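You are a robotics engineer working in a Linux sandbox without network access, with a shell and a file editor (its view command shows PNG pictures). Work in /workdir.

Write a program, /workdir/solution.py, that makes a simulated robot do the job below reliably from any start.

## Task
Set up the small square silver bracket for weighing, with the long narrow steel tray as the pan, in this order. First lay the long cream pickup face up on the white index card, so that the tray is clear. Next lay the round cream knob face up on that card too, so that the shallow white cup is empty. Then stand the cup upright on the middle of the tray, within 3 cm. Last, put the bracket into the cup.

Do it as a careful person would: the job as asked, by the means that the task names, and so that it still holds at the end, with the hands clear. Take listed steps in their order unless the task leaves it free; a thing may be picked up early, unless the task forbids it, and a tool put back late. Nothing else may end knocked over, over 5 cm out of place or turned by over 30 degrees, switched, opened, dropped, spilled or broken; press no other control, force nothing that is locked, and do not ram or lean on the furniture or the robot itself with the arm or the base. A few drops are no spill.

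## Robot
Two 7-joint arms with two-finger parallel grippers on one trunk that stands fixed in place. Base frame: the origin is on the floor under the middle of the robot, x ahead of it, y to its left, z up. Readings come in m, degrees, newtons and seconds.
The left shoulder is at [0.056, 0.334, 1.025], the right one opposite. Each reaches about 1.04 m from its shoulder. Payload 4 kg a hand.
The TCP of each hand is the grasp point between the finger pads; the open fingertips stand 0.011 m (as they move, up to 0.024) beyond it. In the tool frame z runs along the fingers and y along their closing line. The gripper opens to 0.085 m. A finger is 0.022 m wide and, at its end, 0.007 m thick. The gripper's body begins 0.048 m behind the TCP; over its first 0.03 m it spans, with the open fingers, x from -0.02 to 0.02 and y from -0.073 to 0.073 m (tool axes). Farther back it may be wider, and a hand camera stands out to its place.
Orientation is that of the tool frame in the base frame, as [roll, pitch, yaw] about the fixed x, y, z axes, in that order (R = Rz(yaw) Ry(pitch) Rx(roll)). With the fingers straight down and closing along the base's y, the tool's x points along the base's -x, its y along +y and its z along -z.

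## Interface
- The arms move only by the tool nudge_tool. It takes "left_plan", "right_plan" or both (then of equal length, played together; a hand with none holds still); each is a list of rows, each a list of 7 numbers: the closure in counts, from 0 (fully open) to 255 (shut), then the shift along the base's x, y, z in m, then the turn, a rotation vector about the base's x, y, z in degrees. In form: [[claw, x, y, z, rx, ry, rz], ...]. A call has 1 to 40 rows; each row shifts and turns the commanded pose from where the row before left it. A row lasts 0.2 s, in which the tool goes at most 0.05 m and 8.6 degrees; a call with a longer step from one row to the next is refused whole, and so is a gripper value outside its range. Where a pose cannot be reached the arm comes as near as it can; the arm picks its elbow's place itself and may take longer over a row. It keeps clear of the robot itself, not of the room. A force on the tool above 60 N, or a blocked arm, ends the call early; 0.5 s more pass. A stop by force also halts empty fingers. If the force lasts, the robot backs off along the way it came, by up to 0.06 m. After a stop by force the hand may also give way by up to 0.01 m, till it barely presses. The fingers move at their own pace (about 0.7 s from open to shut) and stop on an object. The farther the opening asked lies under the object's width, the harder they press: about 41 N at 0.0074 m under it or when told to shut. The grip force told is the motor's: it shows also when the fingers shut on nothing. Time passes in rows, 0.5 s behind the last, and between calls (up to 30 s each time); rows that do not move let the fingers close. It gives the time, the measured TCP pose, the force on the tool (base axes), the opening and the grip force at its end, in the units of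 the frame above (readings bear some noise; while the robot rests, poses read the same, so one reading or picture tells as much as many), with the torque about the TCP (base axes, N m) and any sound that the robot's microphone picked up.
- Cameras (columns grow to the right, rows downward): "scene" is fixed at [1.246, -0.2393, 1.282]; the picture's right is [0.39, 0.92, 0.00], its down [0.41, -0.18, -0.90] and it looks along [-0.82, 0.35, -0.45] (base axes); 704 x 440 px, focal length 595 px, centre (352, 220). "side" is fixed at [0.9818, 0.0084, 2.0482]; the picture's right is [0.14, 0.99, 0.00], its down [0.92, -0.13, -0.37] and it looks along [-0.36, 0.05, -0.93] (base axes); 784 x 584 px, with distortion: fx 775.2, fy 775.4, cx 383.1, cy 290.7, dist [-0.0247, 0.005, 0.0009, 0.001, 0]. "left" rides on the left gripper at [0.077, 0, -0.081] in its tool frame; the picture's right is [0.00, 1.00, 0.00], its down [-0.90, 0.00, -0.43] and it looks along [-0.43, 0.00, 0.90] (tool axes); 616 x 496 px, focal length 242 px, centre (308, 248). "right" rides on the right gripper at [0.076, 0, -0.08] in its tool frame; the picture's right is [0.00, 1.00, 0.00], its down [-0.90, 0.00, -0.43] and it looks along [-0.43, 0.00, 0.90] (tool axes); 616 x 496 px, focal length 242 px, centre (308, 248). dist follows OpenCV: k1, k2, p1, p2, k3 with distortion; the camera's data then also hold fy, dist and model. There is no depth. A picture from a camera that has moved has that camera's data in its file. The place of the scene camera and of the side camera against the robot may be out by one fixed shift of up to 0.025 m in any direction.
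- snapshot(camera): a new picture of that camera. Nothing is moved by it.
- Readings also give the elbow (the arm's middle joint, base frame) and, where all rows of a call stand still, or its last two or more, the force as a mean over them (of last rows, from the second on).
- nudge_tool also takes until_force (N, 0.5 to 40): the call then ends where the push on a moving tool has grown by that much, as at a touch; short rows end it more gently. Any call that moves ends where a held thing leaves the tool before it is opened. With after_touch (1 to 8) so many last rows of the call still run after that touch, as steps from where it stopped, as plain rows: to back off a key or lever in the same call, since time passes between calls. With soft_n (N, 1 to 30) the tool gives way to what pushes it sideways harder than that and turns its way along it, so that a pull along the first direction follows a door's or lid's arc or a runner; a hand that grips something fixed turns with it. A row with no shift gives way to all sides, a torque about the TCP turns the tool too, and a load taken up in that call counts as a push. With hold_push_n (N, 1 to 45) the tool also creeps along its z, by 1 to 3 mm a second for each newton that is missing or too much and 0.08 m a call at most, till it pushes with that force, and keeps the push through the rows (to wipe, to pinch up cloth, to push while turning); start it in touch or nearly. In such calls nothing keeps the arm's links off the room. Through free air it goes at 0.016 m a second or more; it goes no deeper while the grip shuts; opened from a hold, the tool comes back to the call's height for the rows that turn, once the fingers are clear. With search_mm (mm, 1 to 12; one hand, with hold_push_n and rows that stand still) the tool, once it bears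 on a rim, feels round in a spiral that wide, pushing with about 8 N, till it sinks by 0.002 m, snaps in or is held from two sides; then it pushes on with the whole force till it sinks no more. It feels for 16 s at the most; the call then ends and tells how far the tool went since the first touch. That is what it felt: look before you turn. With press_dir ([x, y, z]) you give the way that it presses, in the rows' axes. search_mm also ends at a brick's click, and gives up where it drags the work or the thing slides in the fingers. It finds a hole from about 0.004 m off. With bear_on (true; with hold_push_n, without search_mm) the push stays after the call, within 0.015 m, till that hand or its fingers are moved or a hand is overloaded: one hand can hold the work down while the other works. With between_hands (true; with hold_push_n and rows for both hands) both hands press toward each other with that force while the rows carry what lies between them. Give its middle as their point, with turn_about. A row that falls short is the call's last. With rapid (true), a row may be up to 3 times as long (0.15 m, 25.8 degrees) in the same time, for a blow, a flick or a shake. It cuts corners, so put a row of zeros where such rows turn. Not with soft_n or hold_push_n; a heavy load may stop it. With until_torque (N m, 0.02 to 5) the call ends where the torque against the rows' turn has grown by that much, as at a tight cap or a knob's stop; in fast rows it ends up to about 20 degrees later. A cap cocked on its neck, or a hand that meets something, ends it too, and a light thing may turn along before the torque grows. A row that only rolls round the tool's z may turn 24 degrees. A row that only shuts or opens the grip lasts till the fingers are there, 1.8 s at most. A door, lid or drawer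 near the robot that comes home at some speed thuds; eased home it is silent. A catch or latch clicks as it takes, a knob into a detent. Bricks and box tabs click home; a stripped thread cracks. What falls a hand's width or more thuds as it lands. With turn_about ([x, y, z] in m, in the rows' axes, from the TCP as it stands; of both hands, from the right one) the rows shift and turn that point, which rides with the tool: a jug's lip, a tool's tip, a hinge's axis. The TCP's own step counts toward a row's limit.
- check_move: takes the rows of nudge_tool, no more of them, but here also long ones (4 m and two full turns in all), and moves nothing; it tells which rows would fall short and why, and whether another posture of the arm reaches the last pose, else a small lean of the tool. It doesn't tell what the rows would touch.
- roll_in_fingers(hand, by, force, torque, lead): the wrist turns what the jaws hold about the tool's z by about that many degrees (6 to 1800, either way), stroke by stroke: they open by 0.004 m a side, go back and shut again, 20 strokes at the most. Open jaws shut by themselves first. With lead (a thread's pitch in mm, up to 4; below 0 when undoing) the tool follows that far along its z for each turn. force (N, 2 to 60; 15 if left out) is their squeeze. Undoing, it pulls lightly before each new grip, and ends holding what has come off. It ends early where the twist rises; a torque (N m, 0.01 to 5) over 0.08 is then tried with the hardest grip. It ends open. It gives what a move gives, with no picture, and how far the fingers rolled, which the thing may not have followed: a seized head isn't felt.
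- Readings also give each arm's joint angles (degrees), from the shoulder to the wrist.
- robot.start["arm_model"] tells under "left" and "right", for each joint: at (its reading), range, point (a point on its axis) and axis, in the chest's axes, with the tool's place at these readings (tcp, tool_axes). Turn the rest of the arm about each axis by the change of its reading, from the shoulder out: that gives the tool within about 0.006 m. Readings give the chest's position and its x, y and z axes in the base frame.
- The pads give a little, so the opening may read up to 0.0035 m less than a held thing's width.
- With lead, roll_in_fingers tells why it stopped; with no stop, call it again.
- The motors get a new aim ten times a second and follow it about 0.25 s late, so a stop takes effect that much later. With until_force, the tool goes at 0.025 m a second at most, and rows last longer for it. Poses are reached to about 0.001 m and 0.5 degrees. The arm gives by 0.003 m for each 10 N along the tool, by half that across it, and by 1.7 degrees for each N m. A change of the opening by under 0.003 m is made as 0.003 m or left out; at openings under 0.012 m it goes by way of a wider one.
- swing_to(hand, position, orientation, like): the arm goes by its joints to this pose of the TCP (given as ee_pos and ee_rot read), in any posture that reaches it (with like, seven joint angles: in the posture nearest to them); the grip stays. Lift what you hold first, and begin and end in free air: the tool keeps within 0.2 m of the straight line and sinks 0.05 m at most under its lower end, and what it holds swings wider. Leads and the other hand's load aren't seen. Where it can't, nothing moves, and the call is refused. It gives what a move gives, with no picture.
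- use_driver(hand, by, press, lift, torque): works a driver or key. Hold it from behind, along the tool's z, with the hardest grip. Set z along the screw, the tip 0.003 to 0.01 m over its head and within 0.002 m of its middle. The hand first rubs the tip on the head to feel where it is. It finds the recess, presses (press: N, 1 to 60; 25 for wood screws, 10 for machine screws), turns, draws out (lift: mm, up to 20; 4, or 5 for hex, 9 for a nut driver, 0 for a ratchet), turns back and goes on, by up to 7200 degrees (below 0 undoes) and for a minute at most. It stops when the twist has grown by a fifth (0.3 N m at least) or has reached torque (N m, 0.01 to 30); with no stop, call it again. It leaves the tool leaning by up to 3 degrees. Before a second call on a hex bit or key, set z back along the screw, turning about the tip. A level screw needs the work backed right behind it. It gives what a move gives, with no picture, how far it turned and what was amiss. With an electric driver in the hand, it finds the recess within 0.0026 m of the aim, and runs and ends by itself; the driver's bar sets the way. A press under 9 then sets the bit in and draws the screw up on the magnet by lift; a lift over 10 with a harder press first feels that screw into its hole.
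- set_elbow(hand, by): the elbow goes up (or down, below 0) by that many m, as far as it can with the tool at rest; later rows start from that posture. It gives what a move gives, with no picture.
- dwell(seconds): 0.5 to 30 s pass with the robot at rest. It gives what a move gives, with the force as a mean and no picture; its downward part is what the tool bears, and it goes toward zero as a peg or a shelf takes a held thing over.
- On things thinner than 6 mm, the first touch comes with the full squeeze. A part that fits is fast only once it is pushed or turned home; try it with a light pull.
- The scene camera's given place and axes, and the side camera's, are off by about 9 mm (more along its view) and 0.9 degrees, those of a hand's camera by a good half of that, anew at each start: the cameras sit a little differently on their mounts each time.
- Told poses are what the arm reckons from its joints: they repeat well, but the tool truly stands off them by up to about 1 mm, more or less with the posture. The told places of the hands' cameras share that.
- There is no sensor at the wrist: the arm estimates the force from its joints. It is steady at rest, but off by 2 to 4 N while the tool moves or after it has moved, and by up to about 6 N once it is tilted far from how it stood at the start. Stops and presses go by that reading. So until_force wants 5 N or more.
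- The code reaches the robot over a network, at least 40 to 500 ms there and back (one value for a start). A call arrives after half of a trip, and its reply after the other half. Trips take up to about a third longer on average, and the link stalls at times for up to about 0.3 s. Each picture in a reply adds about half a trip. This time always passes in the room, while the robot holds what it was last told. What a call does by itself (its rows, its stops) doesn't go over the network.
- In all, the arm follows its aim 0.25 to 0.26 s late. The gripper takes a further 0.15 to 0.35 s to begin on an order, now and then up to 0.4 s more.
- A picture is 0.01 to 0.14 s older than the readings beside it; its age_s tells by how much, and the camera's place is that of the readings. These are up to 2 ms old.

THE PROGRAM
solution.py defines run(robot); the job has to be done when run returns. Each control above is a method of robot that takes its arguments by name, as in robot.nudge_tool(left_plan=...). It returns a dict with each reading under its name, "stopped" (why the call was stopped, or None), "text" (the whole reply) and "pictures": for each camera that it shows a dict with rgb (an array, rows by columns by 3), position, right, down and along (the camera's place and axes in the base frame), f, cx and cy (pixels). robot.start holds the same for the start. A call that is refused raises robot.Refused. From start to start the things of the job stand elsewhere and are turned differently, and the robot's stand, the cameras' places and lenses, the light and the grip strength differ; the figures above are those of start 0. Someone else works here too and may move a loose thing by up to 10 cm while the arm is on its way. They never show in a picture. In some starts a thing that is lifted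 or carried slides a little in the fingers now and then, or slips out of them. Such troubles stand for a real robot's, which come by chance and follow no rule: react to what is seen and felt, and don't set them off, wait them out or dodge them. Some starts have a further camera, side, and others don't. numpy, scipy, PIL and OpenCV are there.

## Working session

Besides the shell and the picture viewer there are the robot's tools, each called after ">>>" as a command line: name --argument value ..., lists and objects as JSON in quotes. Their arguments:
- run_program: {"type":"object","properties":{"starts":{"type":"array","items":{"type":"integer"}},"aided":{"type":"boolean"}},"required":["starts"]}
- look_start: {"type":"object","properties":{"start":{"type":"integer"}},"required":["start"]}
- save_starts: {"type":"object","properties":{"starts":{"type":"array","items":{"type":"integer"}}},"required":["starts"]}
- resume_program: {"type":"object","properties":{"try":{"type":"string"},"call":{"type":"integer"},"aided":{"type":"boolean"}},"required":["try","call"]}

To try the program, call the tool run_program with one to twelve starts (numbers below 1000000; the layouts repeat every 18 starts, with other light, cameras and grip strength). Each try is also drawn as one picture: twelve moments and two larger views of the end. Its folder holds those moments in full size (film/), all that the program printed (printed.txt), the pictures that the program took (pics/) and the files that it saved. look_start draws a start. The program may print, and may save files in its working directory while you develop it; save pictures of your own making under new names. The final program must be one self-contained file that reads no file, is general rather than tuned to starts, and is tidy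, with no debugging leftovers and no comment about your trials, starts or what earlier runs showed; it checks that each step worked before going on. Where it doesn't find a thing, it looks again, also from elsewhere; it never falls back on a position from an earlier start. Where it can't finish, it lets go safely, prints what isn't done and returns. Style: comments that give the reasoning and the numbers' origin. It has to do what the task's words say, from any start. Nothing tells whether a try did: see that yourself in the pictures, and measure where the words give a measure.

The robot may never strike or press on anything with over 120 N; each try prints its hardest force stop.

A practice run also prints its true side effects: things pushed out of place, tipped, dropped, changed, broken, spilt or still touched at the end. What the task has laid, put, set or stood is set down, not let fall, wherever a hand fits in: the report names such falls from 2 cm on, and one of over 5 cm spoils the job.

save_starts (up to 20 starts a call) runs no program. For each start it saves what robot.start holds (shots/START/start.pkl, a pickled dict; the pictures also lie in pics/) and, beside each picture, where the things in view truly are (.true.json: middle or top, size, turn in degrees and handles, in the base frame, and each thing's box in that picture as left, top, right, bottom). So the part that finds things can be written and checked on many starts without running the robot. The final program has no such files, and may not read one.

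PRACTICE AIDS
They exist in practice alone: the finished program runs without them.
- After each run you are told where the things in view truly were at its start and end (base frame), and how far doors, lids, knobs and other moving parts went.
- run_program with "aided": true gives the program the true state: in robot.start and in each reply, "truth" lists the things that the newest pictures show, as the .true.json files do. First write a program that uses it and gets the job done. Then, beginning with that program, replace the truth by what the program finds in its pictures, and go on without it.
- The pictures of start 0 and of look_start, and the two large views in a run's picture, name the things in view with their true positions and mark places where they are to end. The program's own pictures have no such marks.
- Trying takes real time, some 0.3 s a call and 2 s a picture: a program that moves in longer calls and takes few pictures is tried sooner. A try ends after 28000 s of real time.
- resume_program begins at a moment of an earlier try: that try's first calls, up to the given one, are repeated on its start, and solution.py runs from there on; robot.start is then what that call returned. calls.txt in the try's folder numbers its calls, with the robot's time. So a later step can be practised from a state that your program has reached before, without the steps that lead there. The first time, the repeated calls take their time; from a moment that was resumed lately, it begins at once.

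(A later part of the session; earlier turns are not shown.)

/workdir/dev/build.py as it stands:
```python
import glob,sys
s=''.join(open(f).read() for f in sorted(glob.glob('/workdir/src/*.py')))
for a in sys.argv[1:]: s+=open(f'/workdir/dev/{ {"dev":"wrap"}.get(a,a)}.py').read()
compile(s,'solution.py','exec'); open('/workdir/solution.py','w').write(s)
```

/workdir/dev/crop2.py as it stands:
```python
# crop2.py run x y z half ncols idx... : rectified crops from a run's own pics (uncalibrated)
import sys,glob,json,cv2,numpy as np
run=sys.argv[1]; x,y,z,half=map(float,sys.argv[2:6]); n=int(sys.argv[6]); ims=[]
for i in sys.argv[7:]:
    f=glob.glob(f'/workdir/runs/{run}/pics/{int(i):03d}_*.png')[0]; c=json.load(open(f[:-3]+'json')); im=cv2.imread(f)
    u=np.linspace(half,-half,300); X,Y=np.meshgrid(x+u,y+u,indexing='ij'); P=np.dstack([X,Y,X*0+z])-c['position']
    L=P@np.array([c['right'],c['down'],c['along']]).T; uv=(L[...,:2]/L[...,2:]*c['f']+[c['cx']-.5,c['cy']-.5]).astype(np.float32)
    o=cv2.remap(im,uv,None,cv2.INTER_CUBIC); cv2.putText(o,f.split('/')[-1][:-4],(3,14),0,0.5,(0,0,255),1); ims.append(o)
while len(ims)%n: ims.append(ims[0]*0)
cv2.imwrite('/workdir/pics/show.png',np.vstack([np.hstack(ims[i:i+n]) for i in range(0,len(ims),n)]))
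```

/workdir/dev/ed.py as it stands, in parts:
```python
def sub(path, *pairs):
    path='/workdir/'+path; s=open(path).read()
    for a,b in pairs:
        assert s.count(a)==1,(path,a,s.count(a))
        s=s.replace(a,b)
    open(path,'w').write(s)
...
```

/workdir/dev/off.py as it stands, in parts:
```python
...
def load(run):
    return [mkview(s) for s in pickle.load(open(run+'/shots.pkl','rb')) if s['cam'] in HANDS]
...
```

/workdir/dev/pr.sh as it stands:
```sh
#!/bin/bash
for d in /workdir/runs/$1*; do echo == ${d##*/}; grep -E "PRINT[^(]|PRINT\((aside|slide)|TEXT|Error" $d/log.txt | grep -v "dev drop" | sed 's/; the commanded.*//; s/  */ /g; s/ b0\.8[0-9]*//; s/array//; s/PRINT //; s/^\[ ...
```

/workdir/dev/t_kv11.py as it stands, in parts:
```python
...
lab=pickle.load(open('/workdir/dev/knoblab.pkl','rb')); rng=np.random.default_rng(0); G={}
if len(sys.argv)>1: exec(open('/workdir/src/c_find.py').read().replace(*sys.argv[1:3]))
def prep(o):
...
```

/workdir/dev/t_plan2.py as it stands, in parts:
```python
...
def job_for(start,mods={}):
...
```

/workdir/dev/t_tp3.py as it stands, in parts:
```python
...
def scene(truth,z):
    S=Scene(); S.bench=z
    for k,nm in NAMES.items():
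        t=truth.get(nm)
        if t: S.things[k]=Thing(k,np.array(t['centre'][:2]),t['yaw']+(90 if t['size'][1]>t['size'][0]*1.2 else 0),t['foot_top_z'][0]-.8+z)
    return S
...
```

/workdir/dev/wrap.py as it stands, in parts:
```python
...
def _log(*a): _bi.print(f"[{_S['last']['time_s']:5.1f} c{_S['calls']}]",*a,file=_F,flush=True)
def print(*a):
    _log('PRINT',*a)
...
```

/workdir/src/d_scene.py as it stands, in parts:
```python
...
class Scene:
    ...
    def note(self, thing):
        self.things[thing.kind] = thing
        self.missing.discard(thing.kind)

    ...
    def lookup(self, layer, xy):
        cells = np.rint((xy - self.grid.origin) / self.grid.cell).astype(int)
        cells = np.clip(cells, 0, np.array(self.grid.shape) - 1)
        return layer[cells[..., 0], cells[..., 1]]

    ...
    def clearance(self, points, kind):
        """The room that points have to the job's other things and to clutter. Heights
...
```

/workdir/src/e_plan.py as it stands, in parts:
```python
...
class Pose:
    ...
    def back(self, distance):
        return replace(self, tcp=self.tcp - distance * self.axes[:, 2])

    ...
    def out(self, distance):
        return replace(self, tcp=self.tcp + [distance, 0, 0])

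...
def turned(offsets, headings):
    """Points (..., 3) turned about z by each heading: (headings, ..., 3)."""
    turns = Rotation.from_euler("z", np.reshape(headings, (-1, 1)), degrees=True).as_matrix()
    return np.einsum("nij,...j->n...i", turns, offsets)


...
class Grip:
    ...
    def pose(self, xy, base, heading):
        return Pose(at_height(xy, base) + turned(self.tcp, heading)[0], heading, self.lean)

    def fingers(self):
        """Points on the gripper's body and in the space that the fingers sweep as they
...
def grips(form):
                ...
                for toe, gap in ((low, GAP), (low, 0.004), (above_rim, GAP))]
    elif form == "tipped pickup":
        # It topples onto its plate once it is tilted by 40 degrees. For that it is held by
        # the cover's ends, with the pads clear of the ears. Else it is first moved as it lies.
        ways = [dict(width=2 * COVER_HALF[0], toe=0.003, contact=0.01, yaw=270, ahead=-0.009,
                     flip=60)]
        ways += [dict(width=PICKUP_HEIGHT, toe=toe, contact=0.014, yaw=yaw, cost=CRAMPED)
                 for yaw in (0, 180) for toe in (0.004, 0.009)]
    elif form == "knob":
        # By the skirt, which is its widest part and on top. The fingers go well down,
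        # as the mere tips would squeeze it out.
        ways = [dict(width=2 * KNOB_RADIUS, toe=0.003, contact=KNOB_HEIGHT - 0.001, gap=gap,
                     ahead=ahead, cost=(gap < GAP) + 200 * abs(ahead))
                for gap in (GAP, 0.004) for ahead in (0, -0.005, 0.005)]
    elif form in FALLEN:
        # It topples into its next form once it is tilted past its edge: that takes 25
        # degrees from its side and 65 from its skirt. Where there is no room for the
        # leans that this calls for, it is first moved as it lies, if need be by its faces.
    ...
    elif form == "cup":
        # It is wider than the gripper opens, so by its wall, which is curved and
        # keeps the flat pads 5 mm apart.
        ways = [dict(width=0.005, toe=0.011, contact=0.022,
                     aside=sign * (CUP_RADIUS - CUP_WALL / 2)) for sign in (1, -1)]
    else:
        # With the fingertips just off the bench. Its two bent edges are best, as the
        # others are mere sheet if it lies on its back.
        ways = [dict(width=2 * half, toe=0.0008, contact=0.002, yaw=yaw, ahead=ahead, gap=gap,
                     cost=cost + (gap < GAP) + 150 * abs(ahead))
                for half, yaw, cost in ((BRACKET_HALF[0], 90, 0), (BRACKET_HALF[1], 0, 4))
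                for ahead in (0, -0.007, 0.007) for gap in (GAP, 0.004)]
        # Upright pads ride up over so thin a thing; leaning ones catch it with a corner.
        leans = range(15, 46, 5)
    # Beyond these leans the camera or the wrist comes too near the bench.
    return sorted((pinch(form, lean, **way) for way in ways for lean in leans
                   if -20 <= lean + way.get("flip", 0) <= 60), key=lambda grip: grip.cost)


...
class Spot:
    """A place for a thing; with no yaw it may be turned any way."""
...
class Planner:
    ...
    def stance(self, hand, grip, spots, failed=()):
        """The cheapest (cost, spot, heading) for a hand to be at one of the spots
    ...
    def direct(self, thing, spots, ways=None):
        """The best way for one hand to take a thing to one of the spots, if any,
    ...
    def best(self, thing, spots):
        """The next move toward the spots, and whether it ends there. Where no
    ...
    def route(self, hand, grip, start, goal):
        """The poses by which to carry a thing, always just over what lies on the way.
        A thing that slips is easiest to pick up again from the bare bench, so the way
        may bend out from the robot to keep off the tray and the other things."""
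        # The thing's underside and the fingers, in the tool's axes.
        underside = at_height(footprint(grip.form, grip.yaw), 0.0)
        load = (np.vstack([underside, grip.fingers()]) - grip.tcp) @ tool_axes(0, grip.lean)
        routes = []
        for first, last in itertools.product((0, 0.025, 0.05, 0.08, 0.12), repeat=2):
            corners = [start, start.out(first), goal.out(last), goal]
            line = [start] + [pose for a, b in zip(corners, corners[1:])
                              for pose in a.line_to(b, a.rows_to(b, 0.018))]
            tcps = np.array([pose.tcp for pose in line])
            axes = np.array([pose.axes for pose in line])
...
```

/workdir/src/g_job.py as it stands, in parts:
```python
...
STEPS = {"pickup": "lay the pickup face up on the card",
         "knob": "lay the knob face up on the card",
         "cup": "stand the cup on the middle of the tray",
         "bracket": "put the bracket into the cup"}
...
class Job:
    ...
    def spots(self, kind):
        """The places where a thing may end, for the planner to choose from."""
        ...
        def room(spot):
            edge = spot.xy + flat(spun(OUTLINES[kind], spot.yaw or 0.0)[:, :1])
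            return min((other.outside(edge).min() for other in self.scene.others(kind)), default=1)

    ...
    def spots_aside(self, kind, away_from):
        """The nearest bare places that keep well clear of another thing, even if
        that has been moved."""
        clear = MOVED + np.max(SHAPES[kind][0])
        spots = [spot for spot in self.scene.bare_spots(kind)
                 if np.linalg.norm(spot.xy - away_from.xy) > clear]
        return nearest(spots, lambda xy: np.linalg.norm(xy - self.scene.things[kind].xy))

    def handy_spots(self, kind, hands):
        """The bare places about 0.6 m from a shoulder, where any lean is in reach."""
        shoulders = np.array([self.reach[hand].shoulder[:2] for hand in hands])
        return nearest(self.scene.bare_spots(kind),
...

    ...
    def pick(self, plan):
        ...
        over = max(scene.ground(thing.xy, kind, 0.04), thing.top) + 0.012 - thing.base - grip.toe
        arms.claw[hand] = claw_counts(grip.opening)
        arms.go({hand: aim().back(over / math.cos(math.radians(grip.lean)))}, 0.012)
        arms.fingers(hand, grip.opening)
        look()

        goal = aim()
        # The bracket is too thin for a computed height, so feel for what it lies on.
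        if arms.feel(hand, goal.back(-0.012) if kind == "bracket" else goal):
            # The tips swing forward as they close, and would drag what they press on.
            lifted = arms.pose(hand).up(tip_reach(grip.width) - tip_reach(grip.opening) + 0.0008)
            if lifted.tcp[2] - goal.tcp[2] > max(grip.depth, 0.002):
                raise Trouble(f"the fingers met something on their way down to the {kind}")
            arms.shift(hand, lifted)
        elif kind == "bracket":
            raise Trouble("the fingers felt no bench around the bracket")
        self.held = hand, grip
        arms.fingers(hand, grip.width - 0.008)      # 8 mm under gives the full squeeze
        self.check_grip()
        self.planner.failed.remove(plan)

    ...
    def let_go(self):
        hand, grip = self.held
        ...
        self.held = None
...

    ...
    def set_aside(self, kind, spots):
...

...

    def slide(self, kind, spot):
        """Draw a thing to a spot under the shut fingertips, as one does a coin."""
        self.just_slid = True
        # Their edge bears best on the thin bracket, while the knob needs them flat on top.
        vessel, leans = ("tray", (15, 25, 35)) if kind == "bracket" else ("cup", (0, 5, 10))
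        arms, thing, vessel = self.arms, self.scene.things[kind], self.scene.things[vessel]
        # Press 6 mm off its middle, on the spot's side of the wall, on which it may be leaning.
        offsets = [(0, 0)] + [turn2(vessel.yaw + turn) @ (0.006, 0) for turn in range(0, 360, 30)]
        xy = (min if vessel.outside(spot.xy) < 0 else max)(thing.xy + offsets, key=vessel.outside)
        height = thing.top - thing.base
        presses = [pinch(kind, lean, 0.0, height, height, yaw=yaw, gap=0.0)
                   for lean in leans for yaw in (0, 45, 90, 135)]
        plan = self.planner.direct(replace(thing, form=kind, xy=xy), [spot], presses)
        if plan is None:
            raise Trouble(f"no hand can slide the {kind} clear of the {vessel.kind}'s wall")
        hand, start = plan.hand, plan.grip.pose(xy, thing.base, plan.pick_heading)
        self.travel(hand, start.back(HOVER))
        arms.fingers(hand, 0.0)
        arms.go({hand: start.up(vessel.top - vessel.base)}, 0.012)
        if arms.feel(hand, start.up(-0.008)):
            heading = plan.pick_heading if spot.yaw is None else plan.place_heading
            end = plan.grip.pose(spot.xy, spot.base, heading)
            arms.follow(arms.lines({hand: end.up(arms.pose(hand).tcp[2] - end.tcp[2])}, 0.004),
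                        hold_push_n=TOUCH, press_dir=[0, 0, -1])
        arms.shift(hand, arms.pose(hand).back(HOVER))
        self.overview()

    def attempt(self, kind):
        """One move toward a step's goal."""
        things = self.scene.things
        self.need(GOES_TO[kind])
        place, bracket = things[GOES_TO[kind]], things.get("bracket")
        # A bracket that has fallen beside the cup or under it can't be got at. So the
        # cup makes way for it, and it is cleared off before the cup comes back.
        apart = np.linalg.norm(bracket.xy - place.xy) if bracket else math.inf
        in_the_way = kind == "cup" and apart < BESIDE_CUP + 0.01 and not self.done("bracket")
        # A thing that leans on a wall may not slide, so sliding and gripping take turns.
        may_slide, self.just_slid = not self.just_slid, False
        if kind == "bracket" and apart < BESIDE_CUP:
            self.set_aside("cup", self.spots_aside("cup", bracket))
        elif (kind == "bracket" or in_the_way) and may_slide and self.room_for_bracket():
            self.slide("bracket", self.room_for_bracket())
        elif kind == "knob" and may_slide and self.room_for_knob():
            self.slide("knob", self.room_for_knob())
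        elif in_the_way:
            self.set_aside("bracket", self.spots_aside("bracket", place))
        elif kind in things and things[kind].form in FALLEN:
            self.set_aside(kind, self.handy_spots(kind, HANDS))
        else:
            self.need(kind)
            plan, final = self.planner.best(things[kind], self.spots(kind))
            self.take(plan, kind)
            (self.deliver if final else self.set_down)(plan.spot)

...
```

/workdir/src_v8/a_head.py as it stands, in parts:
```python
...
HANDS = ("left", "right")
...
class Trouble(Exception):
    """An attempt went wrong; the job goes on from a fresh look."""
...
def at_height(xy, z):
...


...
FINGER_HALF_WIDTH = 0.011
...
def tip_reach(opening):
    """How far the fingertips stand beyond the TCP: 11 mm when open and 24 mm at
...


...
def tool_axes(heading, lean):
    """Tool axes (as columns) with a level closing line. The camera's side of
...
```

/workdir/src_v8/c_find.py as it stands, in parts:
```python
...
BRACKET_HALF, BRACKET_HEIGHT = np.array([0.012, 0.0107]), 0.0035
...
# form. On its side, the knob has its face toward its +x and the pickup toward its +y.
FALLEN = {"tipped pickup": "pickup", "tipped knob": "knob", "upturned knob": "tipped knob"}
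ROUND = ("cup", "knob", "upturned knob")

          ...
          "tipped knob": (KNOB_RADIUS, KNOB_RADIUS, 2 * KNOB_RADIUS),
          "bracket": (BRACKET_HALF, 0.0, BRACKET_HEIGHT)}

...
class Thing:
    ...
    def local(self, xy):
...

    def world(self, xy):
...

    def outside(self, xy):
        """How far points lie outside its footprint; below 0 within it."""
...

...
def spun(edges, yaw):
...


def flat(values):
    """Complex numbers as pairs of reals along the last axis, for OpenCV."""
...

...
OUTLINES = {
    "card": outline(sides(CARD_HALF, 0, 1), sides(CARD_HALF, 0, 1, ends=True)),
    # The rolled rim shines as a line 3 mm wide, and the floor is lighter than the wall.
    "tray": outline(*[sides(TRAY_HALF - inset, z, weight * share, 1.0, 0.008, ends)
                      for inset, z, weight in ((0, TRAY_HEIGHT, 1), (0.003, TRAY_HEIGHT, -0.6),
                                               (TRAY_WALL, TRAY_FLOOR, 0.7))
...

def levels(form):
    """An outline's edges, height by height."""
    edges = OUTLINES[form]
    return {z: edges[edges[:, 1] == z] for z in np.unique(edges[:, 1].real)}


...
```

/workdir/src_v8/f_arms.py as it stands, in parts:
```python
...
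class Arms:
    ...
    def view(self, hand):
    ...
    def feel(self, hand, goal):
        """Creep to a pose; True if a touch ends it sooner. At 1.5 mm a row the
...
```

```bash
cd /workdir && python3 - <<'E'
exec(open('dev/ed.py').read())
sub('src/e_plan.py',('footprint(grip.form, grip.yaw), 0.0)','footprint(grip.kind, grip.yaw)[::4], 0.0)'),
('''    elif form == "knob":
''','''    elif form == "tipped bracket":
        # By its ends, with the pads passing just clear of the pickup's cover and over its
        # plate. They open wide, as its place along the pickup is only roughly known.
        ways = [dict(width=2 * BRACKET_HALF[0], toe=0.004, contact=0.008, yaw=yaw, ahead=-ahead,
                     gap=0.03, cost=200 * ahead)
                for yaw in (90, 270) for ahead in np.arange(0.006, 0.016, 0.002)]
    elif form == "knob":
'''))
sub('src/c_find.py',('''def levels(form):''','''def footprint(kind, yaw):
    """Points on a thing's outline, from its middle."""
    return flat(spun(OUTLINES[kind], yaw)[:, :1])


def levels(form):'''),
('''FALLEN = {"tipped pickup": "pickup", "tipped knob": "knob", "upturned knob": "tipped knob"}
''','''FALLEN = {"tipped pickup": "pickup", "tipped knob": "knob", "upturned knob": "tipped knob",
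          "tipped bracket": "bracket"}
'''),
('''          "bracket": (BRACKET_HALF, 0.0, BRACKET_HEIGHT)}''','''          "bracket": (BRACKET_HALF, 0.0, BRACKET_HEIGHT),
          "tipped bracket": (np.array([BRACKET_HALF[0], 0.005]), 0.0, 2 * BRACKET_HALF[1])}'''))
sub('src/g_job.py',('''spot.xy + flat(spun(OUTLINES[kind], spot.yaw or 0.0)[:, :1])''','''spot.xy + footprint(kind, spot.yaw or 0.0)'''),
('''        if arms.feel(hand, goal.back(-0.012) if kind == "bracket" else goal):''','''        if arms.feel(hand, goal.back(-0.012) if grip.form == "bracket" else goal):'''),
('''        elif kind == "bracket":
            raise Trouble("the fingers felt''','''        elif grip.form == "bracket":
            raise Trouble("the fingers felt'''),
('''    def slide(self, kind, spot):''','''    def leaning_bracket(self):
        """Where the bracket has fallen against the pickup: how it must be leaning on that.
        It is then hardly seen, or seen nearer than it could lie flat. Else None."""
        bracket, pickup = self.scene.things.get("bracket"), self.scene.things["pickup"]
        near = 0.025 if "bracket" in self.scene.missing else 0.008
        if bracket is None or pickup.outside(bracket.xy) > near:
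            return None
        along, across = pickup.local(bracket.xy)
        return Thing("tipped bracket", pickup.world((along, math.copysign(0.014, across))),
                     pickup.yaw, pickup.base)

    def slide(self, kind, spot):'''),
('''            self.set_aside("cup", self.spots_aside("cup", bracket))
''','''            self.set_aside("cup", self.spots_aside("cup", bracket))
        elif kind == "bracket" and self.leaning_bracket():
            self.scene.note(self.leaning_bracket())
            self.set_aside(kind, self.handy_spots(kind, HANDS))
'''))
E
python3 dev/build.py
cat > dev/t_route.py <<'E'
exec(open('/workdir/dev/t_plan2.py').read().split("if __name__")[0])
for s in range(18):
    j=job_for(s); out=[]
    for k in STEPS:
        p,final=j.planner.best(j.scene.things[k],j.spots(k)); g=p.grip; T=j.scene.things[k]
        t=time.time(); r=j.planner.route(p.hand,g,g.pose(T.xy,T.base,p.pick_heading),g.pose(p.spot.xy,p.spot.base,p.place_heading)); t=time.time()-t
        xy=np.array([(q.tcp-turned(g.tcp,q.heading)[0])[:2] for q in r])
        if k=='bracket':
            out.append(f"br rows{len(r)} xmax{xy[:,0].max():.3f} pick{j.scene.things['pickup'].outside(xy).min()*1000:.0f} knob{j.scene.things['knob'].outside(xy).min()*1000:.0f} clut{j.scene.lookup(j.scene.off_clutter,xy).min()*1000:.0f} {t:.1f}s")
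            P=j.scene.things['pickup']
            for side in (1,-1):
                j.scene.things[k]=Thing('tipped bracket',P.world((0,side*0.014)),P.yaw,.8)
                q=j.planner.direct(j.scene.things[k],j.handy_spots(k,HANDS))
                if q:
                    room=j.scene.clearance(at_height(j.scene.things[k].xy,.8)+turned(q.grip.fingers(),q.pick_heading)[0],k)[0].min()
                    rear=(q.grip.tcp+tool_axes(0,q.grip.lean)@[-FINGER_HALF_WIDTH,0,tip_reach(q.grip.width)])[0]
                out.append('NONE' if q is None else f"dx{(j.scene.things[k].xy-P.xy)[0]*1000:.0f} l{q.grip.lean} h{q.pick_heading:.0f} rear{rear*1000:.0f} room{room*1000:.1f} c{q.cost:.0f}")
        else: out.append(f'{k[:2]} {len(r)} {xy[:,0].max()-max(xy[0,0],xy[-1,0]):.2f}')
        j.scene.things[k]=Thing(k,p.spot.xy,p.place_heading+g.yaw,p.spot.base)
    print(s,' | '.join(out))
E
python3 dev/t_route.py
```

```text
0 pi 17 0.00 | kn 38 0.12 | cu 17 0.00 | br rows17 xmax0.735 pick236 knob223 clut74 0.1s | dx-14 l0 h0 rear-5 room-7.5 c26 | dx14 l0 h0 rear-1 room2.5 c3
1 pi 24 0.00 | kn 38 0.12 | cu 17 0.00 | br rows10 xmax0.764 pick220 knob223 clut74 0.0s | dx-14 l0 h0 rear-5 room-7.5 c26 | dx14 l0 h0 rear-1 room2.5 c3
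2 pi 14 0.00 | kn 33 0.00 | cu 17 0.00 | br rows17 xmax0.760 pick95 knob150 clut46 0.1s | dx-14 l0 h-0 rear-5 room-7.5 c26 | dx14 l0 h-0 rear-1 room2.5 c3
3 pi 28 0.11 | kn 38 0.12 | cu 28 0.12 | br rows18 xmax0.676 pick108 knob137 clut47 0.1s | dx-14 l0 h0 rear-5 room-7.5 c26 | dx14 l0 h-0 rear-1 room2.5 c3
4 pi 17 0.00 | kn 39 0.12 | cu 28 0.12 | br rows36 xmax0.770 pick72 knob138 clut23 0.1s | dx-14 l0 h-0 rear-5 room-7.5 c26 | dx14 l0 h-0 rear-1 room2.5 c3
5 pi 17 0.00 | kn 38 0.12 | cu 17 0.00 | br rows27 xmax0.789 pick30 knob57 clut15 0.1s | dx-14 l5 h0 rear-5 room-7.7 c26 | dx14 l5 h0 rear1 room3.9 c3
6 pi 24 0.00 | kn 38 0.12 | cu 17 0.00 | br rows24 xmax0.735 pick44 knob77 clut1 0.1s | dx-14 l0 h0 rear-5 room-7.5 c26 | dx14 l0 h0 rear-1 room2.5 c3
7 pi 18 0.00 | kn 38 0.12 | cu 17 0.00 | br rows20 xmax0.802 pick122 knob152 clut33 0.1s | dx-14 l0 h0 rear-5 room-7.5 c26 | dx14 l0 h0 rear-1 room2.5 c3
8 pi 15 0.00 | kn 38 0.12 | cu 17 0.00 | br rows10 xmax0.858 pick236 knob223 clut76 0.0s | dx-14 l5 h0 rear-5 room-7.7 c27 | dx14 l15 h0 rear3 room4.0 c3
9 pi 13 0.00 | kn 38 0.12 | cu 17 0.00 | br rows24 xmax0.789 pick28 knob58 clut13 0.1s | dx-14 l0 h0 rear-5 room-7.5 c26 | dx14 l5 h0 rear1 room3.9 c3
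10 pi 17 0.00 | kn 38 0.12 | cu 17 0.00 | br rows12 xmax0.779 pick220 knob223 clut74 0.0s | dx-14 l0 h0 rear-5 room-7.5 c26 | dx14 l0 h0 rear-1 room2.5 c3
11 pi 14 0.00 | kn 38 0.12 | cu 17 0.00 | br rows25 xmax0.815 pick128 knob159 clut29 0.1s | dx-14 l0 h0 rear-5 room-7.5 c26 | dx14 l0 h0 rear-1 room2.5 c3
12 pi 33 0.00 | kn 39 0.08 | cu 17 0.00 | br rows16 xmax0.693 pick147 knob182 clut76 0.0s | dx14 l0 h-0 rear-1 room2.5 c3 | dx-14 l0 h-0 rear-5 room-7.5 c26
13 pi 18 0.00 | kn 40 0.12 | cu 28 0.12 | br rows12 xmax0.768 pick236 knob235 clut67 0.0s | dx-14 l0 h0 rear-5 room-7.5 c26 | dx14 l0 h0 rear-1 room2.5 c3
14 pi 14 0.00 | kn 38 0.12 | cu 17 0.00 | br rows26 xmax0.789 pick28 knob59 clut12 0.1s | dx-14 l0 h0 rear-5 room-7.5 c26 | dx14 l5 h0 rear1 room3.9 c3
15 pi 22 0.00 | kn 38 0.12 | cu 17 0.00 | br rows8 xmax0.745 pick236 knob223 clut74 0.0s | dx-14 l0 h0 rear-5 room-7.5 c26 | dx14 l0 h0 rear-1 room2.5 c3
16 pi 21 0.09 | kn 40 0.12 | cu 26 0.12 | br rows17 xmax0.747 pick220 knob247 clut38 0.0s | dx-14 l0 h0 rear-5 room-7.5 c26 | dx14 l0 h0 rear-1 room2.5 c3
17 pi 32 0.12 | kn 40 0.12 | cu 17 0.00 | br rows16 xmax0.705 pick32 knob87 clut12 0.0s | dx-14 l0 h-10 rear-5 room-7.5 c26 | dx14 l5 h-10 rear-5 room-7.7 c26
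```

```bash
cd /workdir && python3 - <<'E'
exec(open('dev/ed.py').read())
sub('src/e_plan.py',('''yaw=yaw, ahead=-ahead,
                     gap=0.03, cost=200 * ahead)
                for yaw in (90, 270) for ahead in np.arange(0.006, 0.016, 0.002)]
''','''yaw=yaw, ahead=ahead,
                     gap=0.03, cost=200 * abs(ahead))
                for yaw in (90, 270) for ahead in np.linspace(-0.014, 0.014, 15)]
'''))
E
python3 dev/t_route.py | cut -d'|' -f5,6 | sed -n '1p;6p;9p;15p;18p'; python3 dev/build.py dev x_seed x_few
```

```text
 dx-14 l0 h0 rear-11 room-7.5 c25 | dx14 l0 h0 rear-1 room2.5 c3
 dx-14 l0 h0 rear-11 room-7.5 c25 | dx14 l5 h0 rear1 room3.9 c3
 dx-14 l5 h0 rear-11 room-7.7 c25 | dx14 l15 h0 rear3 room4.0 c3
 dx-14 l0 h0 rear-11 room-7.5 c25 | dx14 l5 h0 rear1 room3.9 c3
 dx-14 l0 h-10 rear-21 room2.5 c3 | dx14 l0 h-10 rear-11 room-7.5 c25
```

>>> resume_program --try "054_start310010" --call 89 --aided true

```text
start 310010: the program ran to its end; ended at 567 s after 162 calls; force stops 0; side effects: none; picture: runs/056_start310010/film.png
truly, at the start (base frame, m): cream spare pickup middle [0.705, 0.0, 0.811], turned -90.0 degrees; white index card middle [0.705, -0.19, 0.8], turned -90.0 degrees; control knob middle [0.725, 0.33, 0.81], turned -90.0 degrees; white parts cup middle [0.725, 0.33, 0.815], turned -90.0 degrees; steel iron tray top [0.705, 0.08, 0.804], turned -90.0 degrees; jack bracket middle [0.739, -0.28, 0.802], turned -61.0 degrees; steel iron tray middle [0.705, 0.08, 0.806], turned -90.0 degrees
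truly, at the end (base frame, m): cream spare pickup middle [0.72, -0.184, 0.808], turned -91.0 degrees; white index card middle [0.705, -0.19, 0.8], turned -90.0 degrees; control knob middle [0.687, -0.153, 0.806], turned -96.0 degrees; white parts cup middle [0.705, 0.084, 0.827], turned -82.0 degrees; steel iron tray top [0.705, 0.08, 0.804], turned -90.0 degrees; jack bracket middle [0.702, 0.084, 0.818], turned -57.0 degrees
truly, parts that move: ink pad lid turns from 0 (shut) to 115 (open) degrees: -0 at the start, -0 to -0 on the way, -0 at the end; third tuning peg turns from 0 (shut) to 360 (open) degrees: 0 at the start, 0 to 0 on the way, 0 at the end; second tuning peg turns from 0 (shut) to 360 (open) degrees: 0 at the start, 0 to 0 on the way, 0 at the end; first tuning peg turns from 0 (shut) to 360 (open) degrees: 0 at the start, 0 to 0 on the way, 0 at the end; fourth string post turns from 0 (shut) to 360 (open) degrees: -0 at the start, -0 to -0 on the way, -0 at the end; sixth tuning peg turns from 0 (shut) to 360 (open) degrees: -0 at the start, -0 to -0 on the way, -0 at the end; fifth tuning peg turns from 0 (shut) to 360 (open) degrees: -0 at the start, -0 to -0 on the way, -0 at the end; third string post turns from 0 (shut) to 360 (open) degrees: 0 at the start, 0 to 0 on the way, 0 at the end
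```

```bash
cd /workdir && python3 dev/build.py; grep -E "bracket|PRINT|feel|PLAN|grip|Error|STOP" runs/056_start310010/log.txt | grep -v "bracket None" | sed 's/  */ /g; s/array//' | cut -c1-170 | head -40
```

```text
[284.4 c26] feel True above goal 9.3 [-1.8, -0.8, 0.8]
[297.8 c31] feel True above goal 10.8 [2.5, -1.0, 1.4]
[370.3 c65] PRINT(knob)#27/3 knob [ 0.6888 -0.1516] 0 b0.8004 sc0.76 seen1.00 | err [1.8 1.4] dz0.4 yaw0 tilt0
[406.6 c92] PRINT(aside) bracket
[406.6 c92] PRINT right right tipped bracket lean 5 flip 0.0 h 0 1 [ 0.699 -0.321] 3.2
[422.2 c97] feel False above goal -0.2 [2.7, -1.0, 0.6]
[424.3 c98] grip 0.0241 22.5 [ 0.744 -0.2074 0.8294]
[428.4 c99] grip 0.0241 22.7 [ 0.7091 -0.321 0.835 ]
[430.9 c100] feel True above goal 2.4 [1.3, 0.0, 1.3]
[436.5 c103] PRINT Looking again: the bracket is not seen upright where it was set down
[449.4 c114] find#49/4 bracket [ 0.7066 -0.3238] 92 b0.8004 sc0.79 seen1.00 | err [0.6 1.2] dz0.4 yaw1 tilt0
[474.3 c121] PRINT(knob)#52/3 pickup [ 0.7212 -0.1824] 90 b0.8004 sc0.68 seen1.00 | err [1.2 1.6] dz0.4 yaw1 tilt0
[484.6 c127] PRINT(knob)#55/3 knob [ 0.6886 -0.1516] 0 b0.8004 sc0.75 seen1.00 | err [1.6 1.4] dz0.4 yaw0 tilt0
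[484.6 c127] PLAN True ('right', 'bracket', 'lean', 20, 'toe', 0.0008, 'yaw', 90, 'gap', 0.008, 'h', 2, 33, ([0.7041, 0.0845]), 1.54)
[490.5 c129] find#56/1 bracket [ 0.7071 -0.324 ] 91 b0.8004 sc0.90 seen1.00 | err [1.1 1. ] dz0.4 yaw0 tilt0
[493.9 c132] find#57/1 bracket [ 0.7071 -0.324 ] 91 b0.8004 sc0.89 seen1.00 | err [1.1 1. ] dz0.4 yaw0 tilt0
[498.0 c133] feel True above goal 9.7 [1.7, 0.9, 1.4]
[501.4 c135] grip 0.0241 28.2 [ 0.7082 -0.3246 0.8278]
[508.8 c136] grip 0.0241 28.3 [0.7033 0.0853 0.8764]
[508.8 c137] INHAND bracket [-1.8 0.2 -1.7] tilt 0 yaw 0
[514.6 c138] feel False above goal 1.0 [3.6, -0.5, -0.5]
[520.4 c142] find#59/1 bracket [0.7028 0.0852] 124 b0.8164 sc0.79 seen1.00 | err [0.8 1.2] dz0.4 yaw1 tilt0
[526.4 c148] find#63/4 bracket [0.7016 0.0845] 123 b0.8164 sc0.54 seen1.00 | err [-0.4 0.5] dz0.4 yaw0 tilt0
[550.7 c155] PRINT(knob)#66/3 pickup [ 0.7213 -0.1826] 90 b0.8004 sc0.68 seen1.00 | err [1.3 1.4] dz0.4 yaw1 tilt0
[560.1 c161] PRINT(knob)#69/3 knob [ 0.6888 -0.1517] 0 b0.8004 sc0.76 seen1.00 | err [1.8 1.3] dz0.4 yaw0 tilt0
[567.0 c162] PRINT All four steps are done.
```

```bash
cd /workdir; cat > dev/x_lean.py <<'E'

# dev only: let go of the bracket beside the pickup, to exercise that recovery
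_rng=np.random.default_rng(); _n=[0]
_carry=Job.carry
def _c(self,spot,heading):
    h,g=self.held
    if g.form=='bracket' and _n[0]<2:
        _n[0]+=1; P=self.scene.things['pickup']; K=self.scene.things['knob']
        side=-np.sign(P.local(K.xy)[1]); off=(_rng.uniform(-0.03,0.03),side*_rng.uniform(0.008,0.018))
        s=Spot(P.world(off),self.scene.bench)
        c,s2,hd=self.planner.stance(h,g,[replace(s,base=P.top+0.01)])
        if c<math.inf:
            _carry(self,s,hd)
            T=self.scene.things; T['bracket']=replace(T['bracket'],xy=s.xy+P.world((_rng.uniform(-.02,.02),0))-P.xy,base=self.scene.bench)
            self.let_go(); self.arms.view(h); t=_S['truth'][_N['bracket']]
            _log('PRINT DROP',np.round(off,3),'->',np.round(P.local(t['centre'][:2]),3),t['centre'][2],'tilt',t['tilt'])
            raise Trouble('dev drop')
    return _carry(self,spot,heading)
Job.carry=_c
MOST_MOVES=16
E
python3 dev/build.py dev x_lean
```

```text
(no output)
```

>>> run_program --starts '[5,6,9,14,17,4]' --aided true

```text
start 5: the program ran to its end; ended at 1050 s after 499 calls; force stops 0; side effects: none; picture: runs/057_start5/film.png
truly, at the start (base frame, m): cream spare pickup middle [0.697, 0.094, 0.811], turned -73.0 degrees; white index card middle [0.705, -0.14, 0.8], turned -90.0 degrees; control knob middle [0.725, 0.38, 0.81], turned -90.0 degrees; white parts cup middle [0.725, 0.38, 0.815], turned -90.0 degrees; steel iron tray top [0.705, 0.13, 0.804], turned -90.0 degrees; jack bracket middle [0.739, -0.244, 0.802], turned -35.0 degrees; steel iron tray middle [0.705, 0.13, 0.806], turned -90.0 degrees; nine volt battery middle [0.805, -0.122, 0.808], turned -90.0 degrees
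truly, at the end (base frame, m): cream spare pickup middle [0.72, -0.149, 0.808], turned -91.0 degrees; white index card middle [0.706, -0.14, 0.8], turned -90.0 degrees; control knob middle [0.686, -0.103, 0.806], turned -169.0 degrees; white parts cup middle [0.759, 0.366, 0.815], turned -75.0 degrees; steel iron tray top [0.705, 0.13, 0.804], turned -90.0 degrees; jack bracket middle [0.781, 0.051, 0.81], turned -151.0 degrees
truly, parts that move: ink pad lid turns from 0 (shut) to 115 (open) degrees: -0 at the start, -0 to -0 on the way, -0 at the end; third tuning peg turns from 0 (shut) to 360 (open) degrees: 0 at the start, 0 to 0 on the way, 0 at the end; second tuning peg turns from 0 (shut) to 360 (open) degrees: 0 at the start, 0 to 0 on the way, 0 at the end; first tuning peg turns from 0 (shut) to 360 (open) degrees: 0 at the start, 0 to 0 on the way, 0 at the end; fourth tuning peg turns from 0 (shut) to 360 (open) degrees: -0 at the start, -0 to -0 on the way, -0 at the end; fifth tuning peg turns from 0 (shut) to 360 (open) degrees: -0 at the start, -0 to -0 on the way, -0 at the end; sixth tuning peg turns from 0 (shut) to 360 (open) degrees: -0 at the start, -0 to -0 on the way, -0 at the end; third string post turns from 0 (shut) to 360 (open) degrees: 0 at the start, 0 to 0 on the way, 0 at the end

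start 6: the program ran to its end; ended at 398 s after 191 calls; force stops 0; side effects: none; picture: runs/057_start6/film.png
truly, at the start (base frame, m): cream spare pickup middle [0.649, 0.132, 0.811], turned 87.0 degrees; white index card middle [0.655, -0.24, 0.8], turned -90.0 degrees; control knob middle [0.675, 0.28, 0.81], turned -90.0 degrees; white parts cup middle [0.675, 0.28, 0.815], turned -90.0 degrees; steel iron tray top [0.655, 0.03, 0.804], turned -90.0 degrees; jack bracket middle [0.723, -0.275, 0.802], turned 116.0 degrees; steel iron tray middle [0.655, 0.03, 0.806], turned -90.0 degrees; nine volt battery middle [0.755, -0.222, 0.808], turned -90.0 degrees
truly, at the end (base frame, m): cream spare pickup middle [0.669, -0.232, 0.808], turned 89.0 degrees; white index card middle [0.655, -0.241, 0.8], turned -90.0 degrees; control knob middle [0.638, -0.204, 0.806], turned -96.0 degrees; white parts cup middle [0.654, 0.035, 0.827], turned -84.0 degrees; steel iron tray top [0.655, 0.03, 0.804], turned -90.0 degrees; jack bracket middle [0.66, 0.038, 0.818], turned 124.0 degrees; nine volt battery middle [0.755, -0.222, 0.808], turned -90.0 degrees
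truly, parts that move: third tuning peg turns from 0 (shut) to 360 (open) degrees: 0 at the start, 0 to 0 on the way, 0 at the end; second tuning peg turns from 0 (shut) to 360 (open) degrees: 0 at the start, 0 to 0 on the way, 0 at the end; second string post turns from 0 (shut) to 360 (open) degrees: 0 at the start, 0 to 0 on the way, 0 at the end; first tuning peg turns from 0 (shut) to 360 (open) degrees: 0 at the start, 0 to 0 on the way, 0 at the end; third string post turns from 0 (shut) to 360 (open) degrees: 0 at the start, 0 to 0 on the way, 0 at the end; sixth string post turns from 0 (shut) to 360 (open) degrees: -0 at the start, -0 to -0 on the way, -0 at the end; fourth string post turns from 0 (shut) to 360 (open) degrees: -0 at the start, -0 to -0 on the way, -0 at the end; fifth string post turns from 0 (shut) to 360 (open) degrees: -0 at the start, -0 to -0 on the way, -0 at the end

start 9: the program ran to its end; ended at 432 s after 168 calls; force stops 0; side effects: none; picture: runs/057_start9/film.png
truly, at the start (base frame, m): cream spare pickup middle [0.702, -0.056, 0.811], turned -115.0 degrees; white index card middle [0.705, -0.24, 0.8], turned -90.0 degrees; control knob middle [0.725, 0.28, 0.81], turned -90.0 degrees; white parts cup middle [0.725, 0.28, 0.815], turned -90.0 degrees; steel iron tray top [0.705, 0.03, 0.804], turned -90.0 degrees; jack bracket middle [0.789, -0.335, 0.802], turned -93.0 degrees; steel iron tray middle [0.705, 0.03, 0.806], turned -90.0 degrees
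truly, at the end (base frame, m): cream spare pickup middle [0.719, -0.232, 0.808], turned -90.0 degrees; white index card middle [0.705, -0.24, 0.8], turned -90.0 degrees; control knob middle [0.688, -0.202, 0.806], turned -110.0 degrees; white parts cup middle [0.706, 0.034, 0.827], turned -83.0 degrees; steel iron tray top [0.705, 0.03, 0.804], turned -90.0 degrees; jack bracket middle [0.704, 0.032, 0.818], turned -58.0 degrees
truly, parts that move: third tuning peg turns from 0 (shut) to 360 (open) degrees: 0 at the start, 0 to 0 on the way, 0 at the end; second tuning peg turns from 0 (shut) to 360 (open) degrees: 0 at the start, 0 to 0 on the way, 0 at the end; first tuning peg turns from 0 (shut) to 360 (open) degrees: 0 at the start, 0 to 0 on the way, 0 at the end; ink pad lid turns from 0 (shut) to 115 (open) degrees: -0 at the start, -0 to -0 on the way, -0 at the end; third string post turns from 0 (shut) to 360 (open) degrees: 0 at the start, 0 to 0 on the way, 0 at the end

start 14: the program ran to its end; ended at 358 s after 174 calls; force stops 0; side effects: none; picture: runs/057_start14/film.png
truly, at the start (base frame, m): cream spare pickup middle [0.705, 0.0, 0.811], turned -90.0 degrees; white index card middle [0.705, -0.19, 0.8], turned -90.0 degrees; control knob middle [0.725, 0.33, 0.81], turned -90.0 degrees; white parts cup middle [0.725, 0.33, 0.815], turned -90.0 degrees; steel iron tray top [0.705, 0.08, 0.804], turned -90.0 degrees; jack bracket middle [0.739, -0.28, 0.802], turned -61.0 degrees; steel iron tray middle [0.705, 0.08, 0.806], turned -90.0 degrees
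truly, at the end (base frame, m): cream spare pickup middle [0.718, -0.181, 0.808], turned -90.0 degrees; white index card middle [0.705, -0.19, 0.8], turned -90.0 degrees; control knob middle [0.689, -0.152, 0.806], turned -102.0 degrees; white parts cup middle [0.704, 0.084, 0.827], turned -91.0 degrees; steel iron tray top [0.705, 0.08, 0.804], turned -90.0 degrees; jack bracket middle [0.704, 0.084, 0.818], turned -57.0 degrees
truly, parts that move: third tuning peg turns from 0 (shut) to 360 (open) degrees: 0 at the start, 0 to 0 on the way, 0 at the end; second tuning peg turns from 0 (shut) to 360 (open) degrees: 0 at the start, 0 to 0 on the way, 0 at the end; third string post turns from 0 (shut) to 360 (open) degrees: 0 at the start, 0 to 0 on the way, 0 at the end; first tuning peg turns from 0 (shut) to 360 (open) degrees: 0 at the start, 0 to 0 on the way, 0 at the end; second string post turns from 0 (shut) to 360 (open) degrees: 0 at the start, 0 to 0 on the way, 0 at the end; first string post turns from 0 (shut) to 360 (open) degrees: 0 at the start, 0 to 0 on the way, 0 at the end; ink pad lid turns from 0 (shut) to 115 (open) degrees: -0 at the start, -0 to -0 on the way, -0 at the end

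start 17: the program ran to its end; ended at 401 s after 173 calls; force stops 0; side effects: none; picture: runs/057_start17/film.png
truly, at the start (base frame, m): cream spare pickup middle [0.713, 0.229, 0.811], turned 84.0 degrees; white index card middle [0.705, -0.14, 0.8], turned -90.0 degrees; control knob middle [0.725, 0.38, 0.81], turned -90.0 degrees; white parts cup middle [0.725, 0.38, 0.815], turned -90.0 degrees; steel iron tray top [0.705, 0.13, 0.804], turned -90.0 degrees; jack bracket middle [0.643, -0.07, 0.802], turned -40.0 degrees
truly, at the end (base frame, m): cream spare pickup middle [0.692, -0.132, 0.808], turned 80.0 degrees; white index card middle [0.706, -0.14, 0.8], turned -90.0 degrees; control knob middle [0.724, -0.152, 0.806], turned -115.0 degrees; white parts cup middle [0.706, 0.134, 0.827], turned -93.0 degrees; steel iron tray top [0.705, 0.13, 0.804], turned -90.0 degrees; jack bracket middle [0.705, 0.135, 0.818], turned -57.0 degrees
truly, parts that move: ink pad lid turns from 0 (shut) to 115 (open) degrees: -0 at the start, -0 to -0 on the way, -0 at the end; third tuning peg turns from 0 (shut) to 360 (open) degrees: 0 at the start, 0 to 0 on the way, 0 at the end; third string post turns from 0 (shut) to 360 (open) degrees: 0 at the start, 0 to 0 on the way, 0 at the end; second tuning peg turns from 0 (shut) to 360 (open) degrees: 0 at the start, 0 to 0 on the way, 0 at the end; second string post turns from 0 (shut) to 360 (open) degrees: 0 at the start, 0 to 0 on the way, 0 at the end; fifth string post turns from 0 (shut) to 360 (open) degrees: -0 at the start, -0 to -0 on the way, -0 at the end; sixth string post turns from 0 (shut) to 360 (open) degrees: -0 at the start, -0 to -0 on the way, -0 at the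 end; sixth tuning peg turns from 0 (shut) to 360 (open) degrees: -0 at the start, -0 to -0 on the way, -0 at the end

start 4: the program ran to its end; ended at 467 s after 240 calls; force stops 0; side effects: none; picture: runs/057_start4/film.png
truly, at the start (base frame, m): cream spare pickup middle [0.605, 0.067, 0.811], turned 117.0 degrees; white index card middle [0.605, -0.19, 0.8], turned -90.0 degrees; control knob middle [0.625, 0.33, 0.81], turned -90.0 degrees; white parts cup middle [0.625, 0.33, 0.815], turned -90.0 degrees; steel iron tray top [0.605, 0.08, 0.804], turned -90.0 degrees; jack bracket middle [0.65, -0.29, 0.802], turned -114.0 degrees; steel iron tray middle [0.605, 0.08, 0.806], turned -90.0 degrees; nine volt battery middle [0.705, -0.172, 0.808], turned -90.0 degrees
truly, at the end (base frame, m): cream spare pickup middle [0.62, -0.182, 0.808], turned 89.0 degrees; white index card middle [0.606, -0.19, 0.8], turned -90.0 degrees; control knob middle [0.587, -0.152, 0.806], turned -102.0 degrees; white parts cup middle [0.604, 0.077, 0.827], turned -91.0 degrees; steel iron tray top [0.605, 0.08, 0.804], turned -90.0 degrees; jack bracket middle [0.603, 0.077, 0.818], turned -117.0 degrees; nine volt battery middle [0.705, -0.172, 0.808], turned -90.0 degrees; rubber stamp middle [0.85, -0.41, 0.839], turned -90.0 degrees
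truly, parts that move: third tuning peg turns from 0 (shut) to 360 (open) degrees: 0 at the start, 0 to 0 on the way, 0 at the end; second tuning peg turns from 0 (shut) to 360 (open) degrees: 0 at the start, 0 to 0 on the way, 0 at the end; first tuning peg turns from 0 (shut) to 360 (open) degrees: 0 at the start, 0 to 0 on the way, 0 at the end; third string post turns from 0 (shut) to 360 (open) degrees: 0 at the start, 0 to 0 on the way, 0 at the end; second string post turns from 0 (shut) to 360 (open) degrees: 0 at the start, 0 to 0 on the way, 0 at the end; ink pad lid turns from 0 (shut) to 115 (open) degrees: -0 at the start, -0 to -0 on the way, -0 at the end
```

```bash
cd /workdir && python3 dev/build.py; bash dev/pr.sh 057 22
```

```text
== 057_start14
[c90] DROP [ 0.014 -0.013] -> [ 0.015 -0.029] 0.802 tilt 179
[c121] DROP [ 0.029 -0.01 ] -> [ 0.031 -0.03 ] 0.802 tilt 1
[c174] All four steps are done.
== 057_start17
[c92] DROP [-0.013 0.016] -> [-0.007 0.037] 0.802 tilt 1
[c123] DROP [-0.009 0.01 ] -> [-0.02 0.026] 0.802 tilt 179
[c173] All four steps are done.
== 057_start4
[c90] DROP [ 0.016 -0.012] -> [ 0.017 -0.029] 0.802 tilt 179
[c121] DROP [ 0.022 -0.011] -> [ 0.021 -0.008] 0.817 tilt 180
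[c153] LA: the fingers met something  bracket
[c173] PRINT(aside) bracket
[c173] right right tipped bracket lean 0 flip 0.0 h -1 -16 [ 0.639 -0.501] 6.0
[c178] LA: the bracket is not held
[c240] All four steps are done.
== 057_start5
[c83] LA: the bracket is not where it was
[c114] DROP [-0.002 -0.017] -> [ 0.017 -0.036] 0.802 tilt 179
[c140] LA: the bracket is not held
[c170] LA: stopped in row 10 (right hand): the held thing left the tool
[c199] LA: the bracket is not held
[c229] LA: stopped in row 16 (right hand): the held thing left the tool
[c294] LA: the bracket has not been found
[c420] PRINT(aside) cup
[c434] LA: the bracket has not been found
[c499] Not done: stand the cup on the middle of the tray; put the bracket into the cup
== 057_start6
[c90] DROP [-0.006 -0.013] -> [-0.004 -0.031] 0.802 tilt 179
[c127] DROP [ 0.03 -0.015] -> [ 0.031 -0.02 ] 0.803 tilt 173
[c191] All four steps are done.
== 057_start9
[c90] DROP [-0.014 -0.011] -> [-0.012 -0.027] 0.802 tilt 179
[c121] DROP [ 0.018 -0.013] -> [ 0.019 -0.025] 0.802 tilt 1
[c168] All four steps are done.
```

```bash
cd /workdir && grep -E "PLAN|grip |feel|DROP|PRINT L|TRUE MOVE.*brack|INHAND br" runs/057_start5/log.txt | sed -n '/DROP/,$p' | sed 's/  */ /g; s/array//; s/; the comm.*//' | cut -c1-150 | head -32; python3 - <<'E'
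import glob,json,numpy as np,os
out=[]
for f in sorted(glob.glob('/workdir/runs/057_start5/pics/*_[lr]*.json')):
    if 'true' in f: continue
    i=int(os.path.basename(f).split('_')[0]); c=json.load(open(f)); d=np.array([0.781,0.051,0.81])-c['position']
    if i>250 and np.linalg.norm(d)<0.4: out.append(f"{i}:{np.linalg.norm(d):.2f}")
print(' '.join(out[:40]))
E
```

```text
[284.3 c114] PRINT DROP [-0.002 -0.017] -> [ 0.017 -0.036] 0.802 tilt 179
[284.3 c114] PRINT Looking again: dev drop
[310.8 c132] PLAN True ('right', 'bracket', 'lean', 30, 'toe', 0.0008, 'yaw', 0, 'gap', 0.008, 'h', -14, 36, ([0.7068, 0.1306]), 6.79)
[330.0 c138] feel True above goal 8.4 [0.4, -1.1, 2.0]
[334.6 c140] grip 0.0144 0.1 [ 0.755 -0.1344 0.8278]
[334.6 c140] PRINT Looking again: the bracket is not squarely between the fingers
[367.8 c161] PLAN True ('right', 'bracket', 'lean', 20, 'toe', 0.0008, 'yaw', 0, 'gap', 0.008, 'h', -13, 36, ([0.7069, 0.1307]), 8.88)
[386.8 c167] feel True above goal 9.1 [0.8, -1.1, 0.0]
[389.6 c169] grip 0.02 17.5 [ 0.76 -0.1325 0.8264]
[392.5 c170] PRINT Looking again: stopped in row 10 (right hand): the held thing left the tool
[428.4 c191] PLAN True ('right', 'bracket', 'lean', 20, 'toe', 0.0008, 'yaw', 90, 'gap', 0.008, 'h', 5, 36, ([0.7068, 0.1307]), 5.0)
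[446.1 c197] feel True above goal 9.0 [0.9, -0.9, 1.2]
[449.0 c199] grip 0.0111 0.3 [ 0.7599 -0.1345 0.8274]
[449.0 c199] PRINT Looking again: the bracket is not squarely between the fingers
[483.9 c220] PLAN True ('right', 'bracket', 'lean', 30, 'toe', 0.0008, 'yaw', 0, 'gap', 0.008, 'h', 10, 36, ([0.7068, 0.1308]), 9.76)
[503.7 c226] feel True above goal 8.3 [0.3, 0.7, 1.4]
[508.0 c228] grip 0.0204 17.4 [ 0.7554 -0.1303 0.8263]
[512.1 c229] PRINT Looking again: stopped in row 16 (right hand): the held thing left the tool
[626.8 c294] PRINT Looking again: the bracket has not been found
[678.3 c316] PLAN True ('left', 'bracket', 'lean', 20, 'toe', 0.0008, 'yaw', 90, 'gap', 0.008, 'h', 0, -17, ([0.7067, 0.1307]), 30.63)
[703.5 c323] feel True above goal 9.3 [0.6, -1.0, 0.8]
[707.0 c325] grip 0.0237 17.8 [ 0.6836 -0.1086 0.8264]
[712.0 c326] grip 0.0237 17.9 [0.7071 0.1305 0.8756]
[712.0 c327] INHAND bracket [ 94.8 -54.3 -48.9] tilt 90 yaw -44
[717.7 c328] feel False above goal -0.1 [0.4, -0.7, -0.1]
[757.2 c347] PLAN True ('left', 'knob', 'lean', 15, 'toe', 0.003, 'yaw', 0.0, 'gap', 0.008, 'h', -17, -35, ([ 0.6884, -0.1052]), 1.67)
[778.3 c353] feel False above goal 0.7 [0.3, -0.8, -2.5]
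[780.6 c354] grip 0.0237 18.1 [0.7108 0.1285 0.8454]
[785.7 c355] grip 0.0237 17.3 [ 0.6843 -0.103 0.837 ]
[788.6 c357] feel False above goal 3.0 [0.3, -1.4, 2.9]
[919.2 c427] feel False above goal -0.7 [1.1, 0.1, -1.2]
[921.2 c428] grip 0.0048 19.6 [0.6936 0.0893 0.8497]
253:0.27 255:0.25 257:0.29 260:0.27 263:0.24 278:0.40 281:0.37 286:0.21 288:0.21 290:0.23 292:0.21 294:0.25 296:0.23 298:0.21 300:0.25 304:0.27 306:0.25 308:0.29 313:0.34 314:0.38 316:0.32 317:0.38 319:0.38 323:0.39 332:0.35 335:0.31 336:0.36 342:0.40 346:0.37 350:0.21 352:0.21 355:0.27 358:0.25 360:0.29 363:0.26 366:0.23 372:0.18 377:0.23 382:0.38 386:0.23
```

```bash
cd /workdir; python3 dev/crop2.py 057_start5 0.781 0.051 0.81 0.035 5 253 255 257 260 263 286 288 290 298 304
```

```text
(no output)
```

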